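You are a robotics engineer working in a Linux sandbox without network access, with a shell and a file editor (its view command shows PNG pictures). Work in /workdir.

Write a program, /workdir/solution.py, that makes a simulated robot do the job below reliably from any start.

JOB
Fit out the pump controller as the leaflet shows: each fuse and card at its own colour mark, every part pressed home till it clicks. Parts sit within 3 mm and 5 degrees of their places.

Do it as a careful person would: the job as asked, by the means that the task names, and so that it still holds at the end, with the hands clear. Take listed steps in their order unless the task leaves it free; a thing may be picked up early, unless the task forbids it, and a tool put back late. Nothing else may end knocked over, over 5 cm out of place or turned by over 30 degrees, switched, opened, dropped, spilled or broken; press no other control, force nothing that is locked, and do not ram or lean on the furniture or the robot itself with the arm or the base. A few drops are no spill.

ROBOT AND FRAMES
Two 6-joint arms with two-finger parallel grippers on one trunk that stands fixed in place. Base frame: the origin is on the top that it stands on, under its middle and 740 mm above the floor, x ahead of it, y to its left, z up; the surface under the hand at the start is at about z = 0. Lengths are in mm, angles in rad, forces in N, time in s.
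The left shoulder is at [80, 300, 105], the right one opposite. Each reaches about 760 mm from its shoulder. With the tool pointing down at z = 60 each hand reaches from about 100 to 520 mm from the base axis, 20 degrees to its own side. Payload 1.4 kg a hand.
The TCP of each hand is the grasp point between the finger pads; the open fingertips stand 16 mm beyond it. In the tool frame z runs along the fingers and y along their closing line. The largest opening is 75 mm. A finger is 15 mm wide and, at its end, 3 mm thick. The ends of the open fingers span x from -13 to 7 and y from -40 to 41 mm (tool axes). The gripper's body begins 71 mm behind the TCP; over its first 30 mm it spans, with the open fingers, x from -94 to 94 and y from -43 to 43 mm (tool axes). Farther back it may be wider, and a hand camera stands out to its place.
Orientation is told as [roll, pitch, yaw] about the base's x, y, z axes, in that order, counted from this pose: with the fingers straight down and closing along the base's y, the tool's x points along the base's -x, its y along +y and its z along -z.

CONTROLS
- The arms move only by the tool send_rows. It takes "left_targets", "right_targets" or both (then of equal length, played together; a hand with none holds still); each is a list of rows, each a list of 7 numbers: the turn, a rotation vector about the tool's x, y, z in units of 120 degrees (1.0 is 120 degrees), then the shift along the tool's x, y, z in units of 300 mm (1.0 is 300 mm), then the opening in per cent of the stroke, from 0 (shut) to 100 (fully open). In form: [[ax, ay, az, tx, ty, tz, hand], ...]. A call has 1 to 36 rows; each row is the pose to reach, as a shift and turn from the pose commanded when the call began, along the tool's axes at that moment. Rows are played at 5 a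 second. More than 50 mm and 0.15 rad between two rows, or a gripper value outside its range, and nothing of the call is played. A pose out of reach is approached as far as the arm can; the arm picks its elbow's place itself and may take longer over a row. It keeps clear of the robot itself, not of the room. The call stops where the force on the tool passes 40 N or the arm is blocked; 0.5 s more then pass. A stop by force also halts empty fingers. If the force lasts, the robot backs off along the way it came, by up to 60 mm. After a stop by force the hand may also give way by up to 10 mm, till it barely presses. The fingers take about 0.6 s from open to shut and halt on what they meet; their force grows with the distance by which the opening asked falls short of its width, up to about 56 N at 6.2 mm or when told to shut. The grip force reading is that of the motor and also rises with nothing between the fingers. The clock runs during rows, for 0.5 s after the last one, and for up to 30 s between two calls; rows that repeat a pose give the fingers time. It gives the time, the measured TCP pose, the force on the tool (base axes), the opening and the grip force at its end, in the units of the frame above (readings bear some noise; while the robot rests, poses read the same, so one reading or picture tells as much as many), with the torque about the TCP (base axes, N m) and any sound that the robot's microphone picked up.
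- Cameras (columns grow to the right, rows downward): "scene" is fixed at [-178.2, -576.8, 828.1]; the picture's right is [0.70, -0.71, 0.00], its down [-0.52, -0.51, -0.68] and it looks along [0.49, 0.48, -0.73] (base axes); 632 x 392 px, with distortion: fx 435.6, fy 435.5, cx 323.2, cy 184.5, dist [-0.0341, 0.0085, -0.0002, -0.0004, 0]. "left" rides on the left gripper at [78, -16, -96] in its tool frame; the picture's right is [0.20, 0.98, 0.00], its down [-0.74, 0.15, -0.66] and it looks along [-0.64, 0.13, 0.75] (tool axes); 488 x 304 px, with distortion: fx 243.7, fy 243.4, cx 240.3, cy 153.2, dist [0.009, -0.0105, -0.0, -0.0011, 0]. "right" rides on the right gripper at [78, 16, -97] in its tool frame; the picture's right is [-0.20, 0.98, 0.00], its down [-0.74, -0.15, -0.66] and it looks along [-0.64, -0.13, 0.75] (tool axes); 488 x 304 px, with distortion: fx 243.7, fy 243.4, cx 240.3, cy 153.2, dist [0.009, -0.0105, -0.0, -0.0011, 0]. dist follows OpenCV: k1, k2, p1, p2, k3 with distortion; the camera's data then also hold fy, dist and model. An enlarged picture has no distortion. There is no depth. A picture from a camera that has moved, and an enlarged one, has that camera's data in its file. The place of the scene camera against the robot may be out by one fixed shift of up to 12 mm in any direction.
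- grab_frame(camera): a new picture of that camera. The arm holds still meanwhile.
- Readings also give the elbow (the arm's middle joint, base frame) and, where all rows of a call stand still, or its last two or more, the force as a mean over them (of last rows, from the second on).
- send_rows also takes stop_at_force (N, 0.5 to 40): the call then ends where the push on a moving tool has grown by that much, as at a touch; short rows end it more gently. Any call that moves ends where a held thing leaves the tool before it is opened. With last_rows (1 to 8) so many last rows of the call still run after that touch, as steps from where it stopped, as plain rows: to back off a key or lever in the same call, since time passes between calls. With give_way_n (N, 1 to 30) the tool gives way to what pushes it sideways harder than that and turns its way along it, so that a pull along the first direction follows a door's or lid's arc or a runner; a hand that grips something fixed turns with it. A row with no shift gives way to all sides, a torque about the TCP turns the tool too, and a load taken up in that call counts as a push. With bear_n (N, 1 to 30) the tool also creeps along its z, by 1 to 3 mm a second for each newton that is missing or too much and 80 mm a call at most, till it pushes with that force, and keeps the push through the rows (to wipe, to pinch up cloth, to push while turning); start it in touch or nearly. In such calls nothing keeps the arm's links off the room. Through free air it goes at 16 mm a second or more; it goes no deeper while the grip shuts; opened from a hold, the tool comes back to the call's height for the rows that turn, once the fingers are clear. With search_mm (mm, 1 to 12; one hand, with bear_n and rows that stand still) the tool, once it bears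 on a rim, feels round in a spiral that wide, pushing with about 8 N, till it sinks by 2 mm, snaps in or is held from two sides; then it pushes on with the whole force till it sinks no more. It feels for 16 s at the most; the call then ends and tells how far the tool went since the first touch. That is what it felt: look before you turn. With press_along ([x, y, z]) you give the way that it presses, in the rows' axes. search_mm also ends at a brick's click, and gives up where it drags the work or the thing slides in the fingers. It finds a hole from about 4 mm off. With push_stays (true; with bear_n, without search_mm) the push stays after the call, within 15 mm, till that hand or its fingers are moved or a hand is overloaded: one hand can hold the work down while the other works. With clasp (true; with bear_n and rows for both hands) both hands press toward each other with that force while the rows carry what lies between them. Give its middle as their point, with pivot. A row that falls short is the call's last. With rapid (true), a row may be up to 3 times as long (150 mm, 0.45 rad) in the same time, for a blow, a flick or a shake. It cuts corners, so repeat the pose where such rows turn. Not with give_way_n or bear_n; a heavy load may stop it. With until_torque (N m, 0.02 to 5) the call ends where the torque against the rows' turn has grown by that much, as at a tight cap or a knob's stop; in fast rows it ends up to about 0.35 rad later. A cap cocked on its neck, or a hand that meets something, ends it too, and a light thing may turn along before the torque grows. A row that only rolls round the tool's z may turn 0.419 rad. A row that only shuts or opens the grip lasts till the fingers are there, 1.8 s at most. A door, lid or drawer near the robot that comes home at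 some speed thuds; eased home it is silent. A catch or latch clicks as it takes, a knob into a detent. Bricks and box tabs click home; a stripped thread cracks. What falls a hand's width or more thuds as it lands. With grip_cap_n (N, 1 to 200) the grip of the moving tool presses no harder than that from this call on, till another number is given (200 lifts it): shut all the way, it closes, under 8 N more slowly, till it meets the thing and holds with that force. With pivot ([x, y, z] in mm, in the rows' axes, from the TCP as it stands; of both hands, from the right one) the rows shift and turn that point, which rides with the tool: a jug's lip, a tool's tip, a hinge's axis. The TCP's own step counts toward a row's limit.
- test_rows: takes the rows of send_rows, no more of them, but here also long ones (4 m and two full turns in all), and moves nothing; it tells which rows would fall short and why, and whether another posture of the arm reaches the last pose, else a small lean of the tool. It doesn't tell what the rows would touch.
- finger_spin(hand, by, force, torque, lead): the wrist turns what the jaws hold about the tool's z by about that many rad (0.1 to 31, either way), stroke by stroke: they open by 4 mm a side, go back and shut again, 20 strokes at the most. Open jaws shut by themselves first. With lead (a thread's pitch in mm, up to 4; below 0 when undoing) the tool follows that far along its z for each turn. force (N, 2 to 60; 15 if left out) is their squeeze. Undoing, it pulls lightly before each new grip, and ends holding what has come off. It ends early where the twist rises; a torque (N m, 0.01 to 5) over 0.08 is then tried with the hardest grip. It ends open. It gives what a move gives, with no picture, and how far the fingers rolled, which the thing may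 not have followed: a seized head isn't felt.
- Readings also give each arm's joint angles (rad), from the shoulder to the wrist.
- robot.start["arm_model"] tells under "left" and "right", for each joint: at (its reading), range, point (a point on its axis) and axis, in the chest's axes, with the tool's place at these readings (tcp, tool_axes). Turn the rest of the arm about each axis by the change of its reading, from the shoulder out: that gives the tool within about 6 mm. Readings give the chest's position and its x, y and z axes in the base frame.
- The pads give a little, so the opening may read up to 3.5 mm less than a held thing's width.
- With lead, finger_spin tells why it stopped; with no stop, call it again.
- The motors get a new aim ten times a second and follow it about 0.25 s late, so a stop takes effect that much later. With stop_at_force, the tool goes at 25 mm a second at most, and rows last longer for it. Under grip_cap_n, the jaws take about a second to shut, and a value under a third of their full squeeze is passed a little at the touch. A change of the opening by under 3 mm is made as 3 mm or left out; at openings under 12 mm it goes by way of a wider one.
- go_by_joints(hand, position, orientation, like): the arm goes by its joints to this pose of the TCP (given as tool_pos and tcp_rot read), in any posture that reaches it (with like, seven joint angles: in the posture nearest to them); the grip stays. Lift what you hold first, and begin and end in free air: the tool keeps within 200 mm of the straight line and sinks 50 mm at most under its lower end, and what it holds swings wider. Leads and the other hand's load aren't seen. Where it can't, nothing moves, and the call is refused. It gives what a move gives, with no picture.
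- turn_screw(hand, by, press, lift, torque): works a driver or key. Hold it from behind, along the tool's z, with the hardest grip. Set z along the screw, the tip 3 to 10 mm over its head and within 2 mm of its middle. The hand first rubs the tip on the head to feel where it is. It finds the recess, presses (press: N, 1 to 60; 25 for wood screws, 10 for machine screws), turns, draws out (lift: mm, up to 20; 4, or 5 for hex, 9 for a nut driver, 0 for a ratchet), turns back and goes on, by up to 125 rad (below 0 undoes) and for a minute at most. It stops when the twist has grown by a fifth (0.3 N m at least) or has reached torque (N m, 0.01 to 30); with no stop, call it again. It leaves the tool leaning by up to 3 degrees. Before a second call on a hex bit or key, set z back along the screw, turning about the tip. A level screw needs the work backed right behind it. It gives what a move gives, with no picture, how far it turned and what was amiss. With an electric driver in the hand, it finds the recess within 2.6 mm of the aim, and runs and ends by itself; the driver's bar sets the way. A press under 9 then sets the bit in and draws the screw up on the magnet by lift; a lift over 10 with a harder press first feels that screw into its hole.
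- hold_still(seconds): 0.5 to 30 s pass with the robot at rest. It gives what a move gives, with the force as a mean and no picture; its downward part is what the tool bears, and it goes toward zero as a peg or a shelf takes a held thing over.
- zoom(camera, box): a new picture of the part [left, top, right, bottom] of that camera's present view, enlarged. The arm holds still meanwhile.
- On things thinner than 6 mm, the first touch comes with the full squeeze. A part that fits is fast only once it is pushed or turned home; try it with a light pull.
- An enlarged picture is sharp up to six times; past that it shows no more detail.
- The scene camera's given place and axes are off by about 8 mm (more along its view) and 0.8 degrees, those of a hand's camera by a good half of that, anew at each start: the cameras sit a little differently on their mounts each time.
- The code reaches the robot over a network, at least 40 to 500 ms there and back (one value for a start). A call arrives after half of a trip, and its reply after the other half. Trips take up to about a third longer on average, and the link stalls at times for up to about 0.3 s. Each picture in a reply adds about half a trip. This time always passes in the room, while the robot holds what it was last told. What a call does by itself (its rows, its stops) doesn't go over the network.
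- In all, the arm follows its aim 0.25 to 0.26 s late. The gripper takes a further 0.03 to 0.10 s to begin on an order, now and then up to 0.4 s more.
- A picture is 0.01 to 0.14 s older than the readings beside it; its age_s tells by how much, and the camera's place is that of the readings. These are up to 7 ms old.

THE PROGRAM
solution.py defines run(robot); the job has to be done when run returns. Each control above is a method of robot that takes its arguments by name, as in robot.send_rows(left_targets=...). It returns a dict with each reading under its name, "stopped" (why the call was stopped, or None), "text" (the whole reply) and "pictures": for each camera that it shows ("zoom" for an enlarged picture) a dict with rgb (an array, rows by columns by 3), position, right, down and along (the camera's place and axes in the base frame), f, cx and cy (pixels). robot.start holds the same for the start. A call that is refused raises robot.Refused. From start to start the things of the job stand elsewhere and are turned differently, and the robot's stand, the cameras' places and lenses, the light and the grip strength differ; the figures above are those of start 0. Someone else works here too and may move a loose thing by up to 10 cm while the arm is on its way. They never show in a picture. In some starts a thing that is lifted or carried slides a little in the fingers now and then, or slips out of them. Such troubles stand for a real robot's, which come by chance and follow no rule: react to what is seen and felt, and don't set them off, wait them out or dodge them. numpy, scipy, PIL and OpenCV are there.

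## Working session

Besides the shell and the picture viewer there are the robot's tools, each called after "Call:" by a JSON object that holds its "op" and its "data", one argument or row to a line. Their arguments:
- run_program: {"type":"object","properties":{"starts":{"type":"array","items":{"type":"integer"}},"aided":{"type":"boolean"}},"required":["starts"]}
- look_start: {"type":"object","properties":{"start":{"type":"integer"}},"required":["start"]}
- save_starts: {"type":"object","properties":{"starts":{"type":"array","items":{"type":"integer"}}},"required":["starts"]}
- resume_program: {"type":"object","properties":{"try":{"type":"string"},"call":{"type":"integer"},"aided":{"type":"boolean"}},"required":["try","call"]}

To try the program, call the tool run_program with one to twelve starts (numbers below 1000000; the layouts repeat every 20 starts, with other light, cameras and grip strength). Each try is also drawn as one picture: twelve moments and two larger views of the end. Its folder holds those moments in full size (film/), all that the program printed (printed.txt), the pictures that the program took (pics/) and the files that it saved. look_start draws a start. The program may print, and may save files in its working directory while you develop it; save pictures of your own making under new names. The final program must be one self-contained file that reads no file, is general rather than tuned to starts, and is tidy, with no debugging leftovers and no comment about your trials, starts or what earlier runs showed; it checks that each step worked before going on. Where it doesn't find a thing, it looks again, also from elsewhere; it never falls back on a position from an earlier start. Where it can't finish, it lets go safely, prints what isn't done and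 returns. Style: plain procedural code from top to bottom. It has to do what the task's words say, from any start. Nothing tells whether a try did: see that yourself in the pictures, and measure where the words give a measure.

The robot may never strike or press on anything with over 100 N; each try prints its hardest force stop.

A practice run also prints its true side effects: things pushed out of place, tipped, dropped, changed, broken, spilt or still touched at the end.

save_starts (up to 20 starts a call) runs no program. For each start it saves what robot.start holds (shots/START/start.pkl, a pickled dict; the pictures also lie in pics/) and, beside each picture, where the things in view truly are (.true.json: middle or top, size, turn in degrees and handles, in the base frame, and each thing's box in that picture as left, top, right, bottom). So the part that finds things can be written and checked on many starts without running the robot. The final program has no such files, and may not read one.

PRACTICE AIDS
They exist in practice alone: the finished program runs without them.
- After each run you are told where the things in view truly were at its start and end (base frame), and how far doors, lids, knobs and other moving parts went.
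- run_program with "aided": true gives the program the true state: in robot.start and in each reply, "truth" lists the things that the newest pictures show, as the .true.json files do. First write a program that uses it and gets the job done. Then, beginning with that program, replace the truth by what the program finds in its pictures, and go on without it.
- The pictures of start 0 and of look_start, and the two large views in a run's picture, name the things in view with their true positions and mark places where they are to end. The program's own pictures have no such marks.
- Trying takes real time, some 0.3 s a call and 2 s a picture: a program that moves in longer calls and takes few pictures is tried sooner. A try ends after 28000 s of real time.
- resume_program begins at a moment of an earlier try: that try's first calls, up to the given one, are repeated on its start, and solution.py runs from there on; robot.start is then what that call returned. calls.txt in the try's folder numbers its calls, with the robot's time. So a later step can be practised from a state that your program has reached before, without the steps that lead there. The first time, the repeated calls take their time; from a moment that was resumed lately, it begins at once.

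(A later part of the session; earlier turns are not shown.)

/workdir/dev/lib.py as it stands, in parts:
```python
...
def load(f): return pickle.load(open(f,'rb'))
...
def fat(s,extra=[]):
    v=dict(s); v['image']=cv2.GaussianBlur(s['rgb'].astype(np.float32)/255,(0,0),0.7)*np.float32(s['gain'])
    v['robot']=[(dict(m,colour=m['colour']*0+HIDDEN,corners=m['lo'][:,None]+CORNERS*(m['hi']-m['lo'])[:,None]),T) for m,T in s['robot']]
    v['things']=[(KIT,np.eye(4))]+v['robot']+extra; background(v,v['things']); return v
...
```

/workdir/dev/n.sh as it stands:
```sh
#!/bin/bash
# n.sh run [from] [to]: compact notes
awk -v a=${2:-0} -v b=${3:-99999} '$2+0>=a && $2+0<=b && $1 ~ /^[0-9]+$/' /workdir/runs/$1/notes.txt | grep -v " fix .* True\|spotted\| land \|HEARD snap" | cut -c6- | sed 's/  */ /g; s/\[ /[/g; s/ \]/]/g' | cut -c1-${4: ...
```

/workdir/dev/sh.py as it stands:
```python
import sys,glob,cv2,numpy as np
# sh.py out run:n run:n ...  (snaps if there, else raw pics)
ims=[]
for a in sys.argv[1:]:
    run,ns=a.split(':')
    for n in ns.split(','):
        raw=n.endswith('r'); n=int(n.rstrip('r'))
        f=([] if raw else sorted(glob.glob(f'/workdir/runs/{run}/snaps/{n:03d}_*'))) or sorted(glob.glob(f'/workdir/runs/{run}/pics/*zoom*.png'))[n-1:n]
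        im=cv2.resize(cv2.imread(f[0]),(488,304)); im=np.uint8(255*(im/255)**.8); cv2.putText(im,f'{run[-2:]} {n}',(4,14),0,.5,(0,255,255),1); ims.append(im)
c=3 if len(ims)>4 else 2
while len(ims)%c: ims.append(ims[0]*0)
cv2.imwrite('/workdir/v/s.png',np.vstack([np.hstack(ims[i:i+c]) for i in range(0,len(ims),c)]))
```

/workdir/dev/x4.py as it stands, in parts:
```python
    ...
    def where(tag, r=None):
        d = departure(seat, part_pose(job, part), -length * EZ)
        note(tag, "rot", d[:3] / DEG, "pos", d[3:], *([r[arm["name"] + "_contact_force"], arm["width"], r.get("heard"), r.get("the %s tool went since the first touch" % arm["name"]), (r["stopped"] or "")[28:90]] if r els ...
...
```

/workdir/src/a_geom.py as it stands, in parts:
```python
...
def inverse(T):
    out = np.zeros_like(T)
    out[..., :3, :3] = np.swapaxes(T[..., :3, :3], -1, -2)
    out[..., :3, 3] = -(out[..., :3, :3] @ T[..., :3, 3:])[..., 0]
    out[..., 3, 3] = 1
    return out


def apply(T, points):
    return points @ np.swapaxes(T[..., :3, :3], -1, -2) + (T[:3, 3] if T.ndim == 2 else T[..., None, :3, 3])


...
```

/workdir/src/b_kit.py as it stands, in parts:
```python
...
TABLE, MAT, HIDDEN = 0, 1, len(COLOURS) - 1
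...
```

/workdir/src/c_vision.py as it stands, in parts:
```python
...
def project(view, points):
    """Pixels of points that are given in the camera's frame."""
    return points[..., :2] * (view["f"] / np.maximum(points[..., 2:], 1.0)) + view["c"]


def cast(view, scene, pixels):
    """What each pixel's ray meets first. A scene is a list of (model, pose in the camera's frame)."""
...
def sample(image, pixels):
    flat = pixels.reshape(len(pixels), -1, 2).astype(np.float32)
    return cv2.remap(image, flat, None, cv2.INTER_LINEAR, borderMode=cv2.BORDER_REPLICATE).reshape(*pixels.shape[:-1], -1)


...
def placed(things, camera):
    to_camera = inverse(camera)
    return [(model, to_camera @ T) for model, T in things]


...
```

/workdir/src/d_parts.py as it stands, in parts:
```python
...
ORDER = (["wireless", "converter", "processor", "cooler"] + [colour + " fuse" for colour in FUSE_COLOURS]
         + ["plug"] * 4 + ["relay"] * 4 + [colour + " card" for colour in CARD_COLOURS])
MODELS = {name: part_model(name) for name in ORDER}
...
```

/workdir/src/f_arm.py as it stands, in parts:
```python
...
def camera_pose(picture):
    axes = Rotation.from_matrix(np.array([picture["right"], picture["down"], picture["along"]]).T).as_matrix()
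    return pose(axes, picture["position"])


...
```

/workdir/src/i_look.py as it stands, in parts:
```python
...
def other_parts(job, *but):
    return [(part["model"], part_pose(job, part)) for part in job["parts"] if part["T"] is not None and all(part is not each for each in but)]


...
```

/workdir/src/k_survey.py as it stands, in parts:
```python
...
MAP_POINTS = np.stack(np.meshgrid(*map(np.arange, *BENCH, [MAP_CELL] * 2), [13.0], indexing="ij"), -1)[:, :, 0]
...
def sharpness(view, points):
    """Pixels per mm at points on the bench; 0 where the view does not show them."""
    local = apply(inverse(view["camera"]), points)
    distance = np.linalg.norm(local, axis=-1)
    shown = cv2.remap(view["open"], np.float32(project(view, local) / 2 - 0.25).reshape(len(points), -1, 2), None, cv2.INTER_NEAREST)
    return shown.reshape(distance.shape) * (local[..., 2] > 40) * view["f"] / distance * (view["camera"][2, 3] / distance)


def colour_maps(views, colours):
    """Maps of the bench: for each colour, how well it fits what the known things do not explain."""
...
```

```bash
cd /workdir; python dev/sh.py 015_start20:62,63,66,69,72,87; dev/n.sh 015_start20 305 470 110 | grep "to take\|plan\|in hand" | head -14
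```

```text
 319.6 p59 plan red fuse 4.77 ('right', 'y', 0.34, 2.3) ('left', 'x', 0.9, 0.9)
 338.7 p61 in hand 0.62 2.57 147 [0.5 -1.61 -1.33 -0.28 -0.08 -0.] 0.00
 338.7 p61 plan red fuse 2.36 ('right', 'y', 0.35, 0.0) ('left', 'x', 0.9, 0.9)
 343.4 p62 in hand 0.65 2.42 147 [0.6 4.82 -1.32 0.29 -0.1 -0.37] 0.00
 351.2 p63 to take 0.51 0.00 26 [0.1 -0.01 -0.91 3.38 0.6 -1.18]
 360.2 p64 in hand 0.67 2.42 148 [0.38 0.98 -1.5 0.49 -0.06 -0.72] 0.00
 360.2 p64 plan red fuse 2.34 ('right', 'y', 0.29, 0.0) ('left', 'x', 0.9, 0.9)
 362.9 p65 in hand 0.67 2.47 148 [0.45 0.12 -1.44 0.16 -0. -0.23] 0.00
 371.4 p66 to take 0.46 -2.12 45 [-1.67 -0.86 -1.36 7.12 2.78 -3.41]
 380.6 p67 in hand 0.68 2.46 147 [0.44 -0.09 -1.41 0.2 0.05 -0.35] 0.00
 380.6 p67 plan red fuse 2.38 ('right', 'y', 0.25, 0.0) ('left', 'x', 0.9, 0.9)
 383.6 p68 in hand 0.64 2.64 149 [0.44 0.35 -1.42 0.12 0.05 -0.11] 0.00
 391.4 p69 to take 0.67 -1.50 23 [0.37 -0.5 -1.04 1.72 1.85 -1.42]
 400.4 p70 in hand 0.64 2.67 147 [0.46 0.03 -1.35 0.1 0.07 -0.18] 0.00
```

View /workdir/v/s.png

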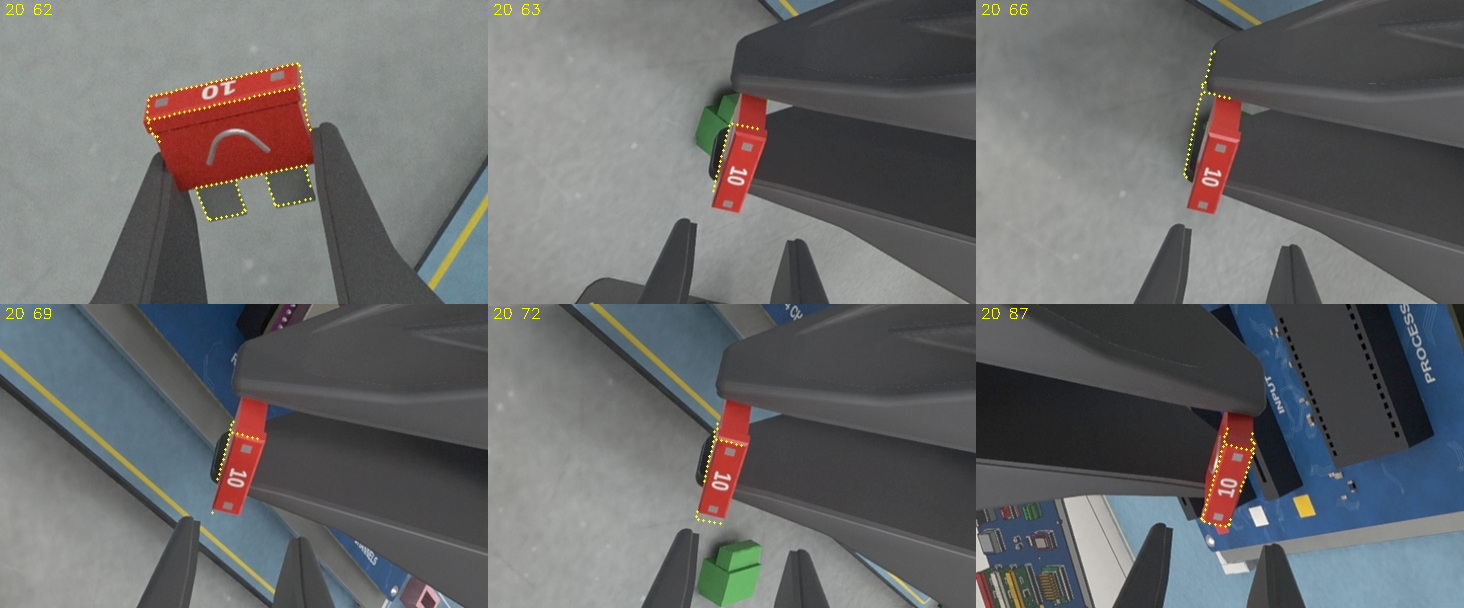

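```bash
cd /workdir; dev/n.sh 015_start37 212 400 125 | grep "study\|search\|it is" | head -16; grep spotted runs/015_start37/notes.txt | grep -i "conv\|proc" | cut -c1-130;  grep spotted runs/015_start26/notes.txt | grep -i "conv\|relay" | cut -c1-130; python - <<'E'
import json,glob
for s in (17,6):
    for f in sorted(glob.glob(f'/workdir/shots/{s}/pics/*.true.json')):
        d=json.load(open(f)); d=d if isinstance(d,list) else d.get('things',d)
        for t in d:
            if 'convert' in t['name']: print(s,{k:t[k] for k in t if k!='box'})
E
```

```text
 214.9 p52 study converter [121.93 -274.36 22.78] [-0.23 0.09 -0.97] [2418.46 2417.77 2406.93] 2.54 0.30 2.54
 219.8 p53 study converter [121.4 -274.07 22.13] [-0.19 -0.24 -0.95] [1988.54 1965.09 1958.2] 2.13 0.29 1.64
 225.2 p54 study converter [118.08 -274.88 25.45] [0.51 -0.23 -0.83] [1982.25 1972.92 1949.64] 2.30 0.27 2.49
 229.8 p55 study converter [182.23 -243.54 18.98] [-0.09 0.07 -0.99] [2538.81 2535.99 2275.27] 2.71 0.37 2.71
 233.8 p56 study converter [182.15 -243.85 19.98] [-0.09 0.05 -0.99] [2054.82 2014.56 1827.42] 2.27 0.29 1.84
 238.2 p57 study converter [184.63 -253.3 27.46] [-0.63 0.44 -0.64] [1925.02 1922.05 1911.71] 2.31 0.22 2.29
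 243.2 p58 study converter [201.51 260.87 19.27] [-0.3 -0.22 0.93] [2039.12 1872.87 1761.09] 1.49 0.39 1.49
 247.5 p59 study converter [200.8 260.51 16.86] [-0.32 -0.1 0.94] [1428.26 1316.73 1048.45] 0.91 0.38 0.32
 252.9 p60 study converter [205.07 261.09 19.95] [-0.21 0.02 -0.98] [1401.57 1346.04 1326.76] 1.52 0.31 1.90
 257.7 p61 study converter [200.72 260.43 15.72] [-0.32 0. 0.95] [1443.07 1366.83 1342.32] 1.18 0.31 1.55
 257.7 p61 it is processor
 257.7 p61 search converter 2000 None
 355.8 p93 study converter [-295.05 283.52 19.97] [0.51 0.86 0.05] [467.64 450.34 447.22] 0.37 0.36 0.37
 358.4 p95 study converter [-295.08 283.63 19.62] [0.52 0.85 0.05] [208.99 192.93 187.03] 0.41 0.25 0.45
 361.3 p97 study converter [-297.37 269.83 19.48] [0.63 0.76 -0.16] [182.96 168.58 127.9] -0.27 0.37 -0.27
 366.2 p98 study converter [210.65 -112.56 17.53] [0.99 -0.11 0.04] [988.3 987.08 714.48] 0.98 0.37 0.98
  87  146.3 p41 spotted processor [203.79 263.52  18.14] [0.   0.02 1.  ] 6826.94 1.75 0.61
 197  352.5 p91 spotted converter [-292.9   270.41   15.02] [ 0.96 -0.24  0.12] 1381.48 1.16 0.44
  89  150.2 p42 spotted relay [ 157.37 -265.94   19.83] [ 1.    0.   -0.01] 6391.82 2.43 0.60
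  89  150.2 p42 spotted relay [169.61  99.3   19.43] [ 0.   -1.   -0.01] 5608.98 2.48 0.57
  89  150.2 p42 spotted relay [ 110.24 -224.12   20.41] [-0.01 -1.   -0.01] 5373.82 2.53 0.62
  89  150.2 p42 spotted relay [  98.78 -366.21   27.75] [-0.04  0.04 -1.  ] 3579.61 2.20 0.33
  89  150.2 p42 spotted converter [ 106.21 -359.31   24.47] [ 0.92  0.16 -0.34] 458.52 0.34 0.31
 109  209.6 p52 spotted converter [ 178.37 -383.55   26.39] [ 0.62 -0.71 -0.33] 595.71 0.32 0.31
 185  324.8 p89 spotted converter [100.17 286.53  21.95] [-0.96  0.1  -0.26] 2281.73 1.82 0.49
17 {'name': 'converter module', 'centre': [390.0, 359.0, 10.0], 'size': [32.0, 25.0, 20.0], 'yaw': 38.0, 'tilt': 180, 'foot_top_z': [0.0, 20.0]}
17 {'name': 'converter module', 'centre': [390.0, 359.0, 10.0], 'size': [32.0, 25.0, 20.0], 'yaw': 38.0, 'tilt': 180, 'foot_top_z': [0.0, 20.0]}
17 {'name': 'converter module', 'centre': [390.0, 359.0, 10.0], 'size': [32.0, 25.0, 20.0], 'yaw': 38.0, 'tilt': 180, 'foot_top_z': [0.0, 20.0]}
6 {'name': 'converter module', 'centre': [429.0, 334.0, 21.0], 'size': [32.0, 25.0, 20.0], 'yaw': 166.0, 'tilt': 90, 'foot_top_z': [8.0, 33.0]}
6 {'name': 'converter module', 'centre': [429.0, 334.0, 21.0], 'size': [32.0, 25.0, 20.0], 'yaw': 166.0, 'tilt': 90, 'foot_top_z': [8.0, 33.0]}
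6 {'name': 'converter module', 'centre': [429.0, 334.0, 21.0], 'size': [32.0, 25.0, 20.0], 'yaw': 166.0, 'tilt': 90, 'foot_top_z': [8.0, 33.0]}
```

```bash
cd /workdir; cat dev/ts.py | head -30; cat > dev/where.py <<'E'
import sys,glob,json,cv2,numpy as np
# where.py run x y z (base) n : crops of the pictures that show a place best
run=sys.argv[1]; P=np.array(sys.argv[2:5],float); n=int(sys.argv[5]); L=[]
for i,f in enumerate(sorted(glob.glob(f'/workdir/runs/{run}/pics/*zoom*.json')),1):
    d=json.load(open(f)); v=P-d['position']; z=v@d['along']
    u=np.array([d['cx']+d['f']*(v@d['right'])/z,d['cy']+d['f']*(v@d['down'])/z])
    if z>50 and 20<u[0]<468 and 20<u[1]<270: L.append((d['f']/np.linalg.norm(v),i,f,u))
L.sort(key=lambda x:-x[0]); ims=[]
for s,i,f,u in L[:n]:
    k=240/(130*s); M=np.array([[k,0,120-k*u[0]],[0,k,120-k*u[1]]]); im=cv2.warpAffine(cv2.imread(f[:-4]+'png'),M,(240,240),flags=cv2.INTER_CUBIC); cv2.putText(im,f'{i} {s:.1f}',(4,14),0,.5,(0,255,255),1); ims.append(im)
cv2.imwrite('/workdir/v/'+(sys.argv[6] if len(sys.argv)>6 else 's')+'.png',np.hstack(ims))
E
python dev/where.py 015_start37 390 359 10 5 a; python dev/where.py 015_start26 429 334 21 5 b; python -c "
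import cv2,numpy as np
cv2.imwrite('/workdir/v/s.png',np.vstack([cv2.imread('/workdir/v/a.png'),cv2.imread('/workdir/v/b.png')]))"
```

```text
from lib import *
run=sys.argv[1]; n=int(run.split('start')[1])%20
V=[fat(s) for s in load(f'../runs/{run}/sweep.pk')]
job=dict(arms=load(f'../runs/{run}/arms.pk'),parts=[dict(name=name, model=MODELS[name], T=None) for name in ORDER])
[templates(k) for k in MODELS]
t=time.time(); spot_parts(job,V); print('cpu',time.time()-t)
tr=load('truth4.pk').get(n,[]); ims=[]
for p in job['parts']:
    if p['T'] is None: print('MISSING',p['name']); continue
    c=apply(p['T'],p['model']['middle']); d=[(np.linalg.norm(P-c),tl) for nm,P,tl,_ in tr if nm==p['name']]
    if d and (min(d)[0]>3 or abs(min(d)[1]-np.degrees(np.arccos(p['T'][2,2])))>15): print(p['name'],c,min(d),np.degrees(np.arccos(p['T'][2,2])))
    v=best_views(V,c,1)[0]; ims.append(crop(v,p['model'],p['T'],160,pad=1.3))
while len(ims)%7: ims.append(ims[0]*0)
cv2.imwrite(f'o{n}.png',np.vstack([np.hstack(ims[i:i+7]) for i in range(0,len(ims),7)])[...,::-1])
pickle.dump([p['T'] for p in job['parts']],open(f'lay{n}.pk','wb'))
```

View /workdir/v/s.png

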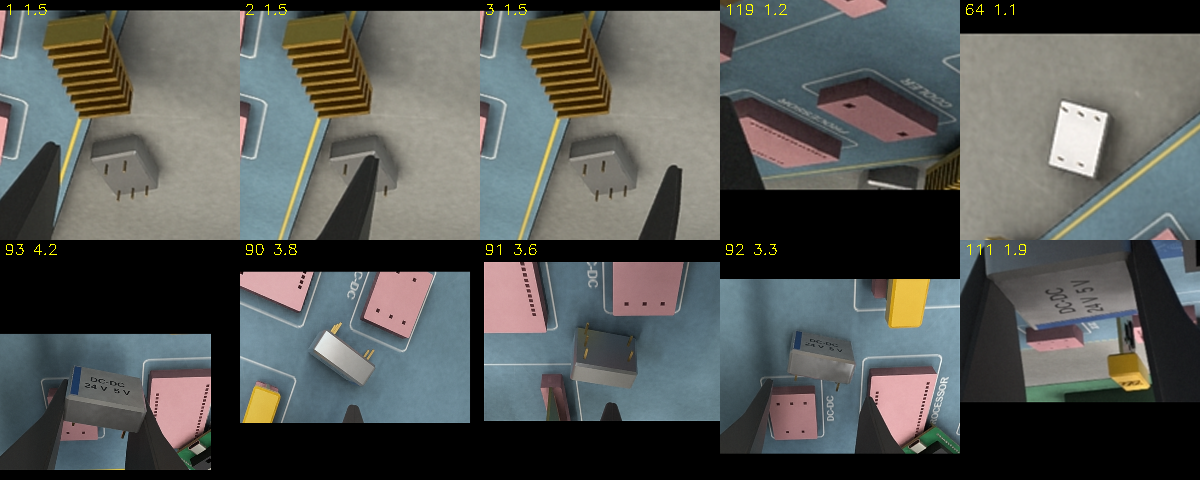

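```bash
cd /workdir; cp solution.py dev/sol015.py; ls runs/015_start37 | tr '\n' ' '; ls runs/015_start37/pics | head -5; cat > dev/replay.py <<'E'
import sys,os,glob,json,pickle,cv2,numpy as np
run,sol=sys.argv[1],sys.argv[2]
D=f'/workdir/runs/{run}'; W=f'/workdir/dev/rp/{run}'; os.makedirs(W,exist_ok=True); os.chdir(W); os.environ['NOTEFILE']='1'
f=open(D+'/log.pk','rb'); L=[]
try:
    while True: L.append(pickle.load(f))
except EOFError: pass
pics=sorted(glob.glob(D+'/pics/*zoom*.png'))
class R:
    class Refused(Exception): pass
    start=L[0]; i=0; p=0
    def __getattr__(s,name):
        def call(**k):
            if k.get('bear_n',0)>30: raise R.Refused('31')
            R.i+=1
            if R.i>=len(L): raise SystemExit
            n,kk,r=L[R.i]
            if n!=name: print('diverged',R.i); raise SystemExit
            if n=='zoom':
                d=json.load(open(pics[R.p][:-3]+'json')); d['rgb']=cv2.imread(pics[R.p])[...,::-1].copy(); R.p+=1; r=dict(r,pictures=dict(zoom=d))
            return r
        return call
g={'__name__':'sol'}; exec(open(sol).read(),g)
old=g['spot_parts']; cnt=[0]
def spot(job,views):
    out=[]
    for v in views:
        s=g['slim'](v); s['rgb']=cv2.imencode('.png',s['rgb'])[1]; out.append(s)
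    pickle.dump((out,[p['T'] for p in job['parts']],{h:{k:v for k,v in a.items() if k!='part'} for h,a in job['arms'].items()},job['stand']),open(f'{D}/sweep{cnt[0]}.pk','wb')); cnt[0]+=1
    if len(sys.argv)>3 and cnt[0]>=int(sys.argv[3]): raise SystemExit
    old(job,views)
g['spot_parts']=spot
g['run'](R())
E
(for s in 20 22 24; do python dev/replay.py 015_start$s /workdir/dev/sol015.py 1; done;  python dev/replay.py 015_start37 /workdir/dev/sol015.py 2) & (for s in 28 31 32; do python dev/replay.py 015_start$s /workdir/dev/sol015.py 1; done; python dev/replay.py 015_start26 /workdir/dev/sol015.py 4); wait; ls runs/015*/sweep*
```

```text
arms.pk calls.txt film film.png lay.pk log.pk notes.txt pics printed.txt snaps solution.py views.pk 000_left.json
000_left.png
000_right.json
000_right.png
000_scene.json
runs/015_start20/sweep0.pk
runs/015_start22/sweep0.pk
runs/015_start24/sweep0.pk
runs/015_start26/sweep0.pk
runs/015_start26/sweep1.pk
runs/015_start26/sweep2.pk
runs/015_start26/sweep3.pk
runs/015_start28/sweep0.pk
runs/015_start31/sweep0.pk
runs/015_start32/sweep0.pk
runs/015_start37/sweep0.pk
runs/015_start37/sweep1.pk
```

```bash
cd /workdir/dev; cat >> lib.py <<'E'
def sweep_of(run,k=0,known=None):
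    S,Ts,arms,stand=load(f'/workdir/runs/{run}/sweep{k}.pk')
    Ts=Ts if known is None else known
    for a in arms.values(): a['part']=None
    job=dict(arms=arms,stand=stand,chance=np.random.default_rng(1),parts=[dict(name=name, model=MODELS[name], T=T, place=None, home=False, tries=0, doubts=0, failures=[], leads=[], refuted=[]) for name,T in zip(ORDER,Ts)])
    return job,[fat(dict(s,rgb=cv2.imdecode(s['rgb'],1)),other_parts(job)) for s in S]
E
cat > cv1.py <<'E'
from lib import *
out=[]
for run,k in (('015_start37',0),('015_start37',1),('015_start26',0)):
    lay=load(f'../runs/{run}/lay.pk'); lay[1]=None
    job,V=sweep_of(run,k,lay)
    m=colour_maps(V,['white','metal']); h1=cv2.GaussianBlur(np.maximum(m['white'],m['metal']),(0,0),2)
    total,weight=0,0.1
    for view in V:
        H,W=view['known'].shape
        pix=np.c_[np.mgrid[:H,:W][::-1].reshape(2,-1).T]*2+.5
        col=cast(view,placed(view['things'],view['camera']),pix)['colour'].reshape(H,W)
        plain=sum(cv2.erode(np.uint8(col==c),np.ones((5,5))) for c in (TABLE,MAT))
        l=view['tone'][...,2]; busy=np.clip((cv2.dilate(l,np.ones((3,3)))-cv2.erode(l,np.ones((3,3))))/0.4-0.4,0,1)*plain
        worth=np.minimum(sharpness(view,MAP_POINTS),1.5)**3
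        px=project(view,apply(inverse(view['camera']),MAP_POINTS))/2-.25
        total=total+worth*sample(np.float32(busy),px)[...,0]; weight=weight+worth
    h2=cv2.GaussianBlur(np.float32(total/weight),(0,0),2)
    im=np.uint8(np.clip(np.dstack([h1*120,h2*400,np.minimum(weight,3)*20]),0,255))[::-1,::-1]
    out.append(cv2.resize(im,None,fx=1.7,fy=1.7)[...,::-1])
out.append(out[0]*0)
cv2.imwrite('../v/s.png',np.vstack([np.hstack(out[:2]),np.hstack(out[2:])]))
E
python cv1.py
```

```text
(no output)
```

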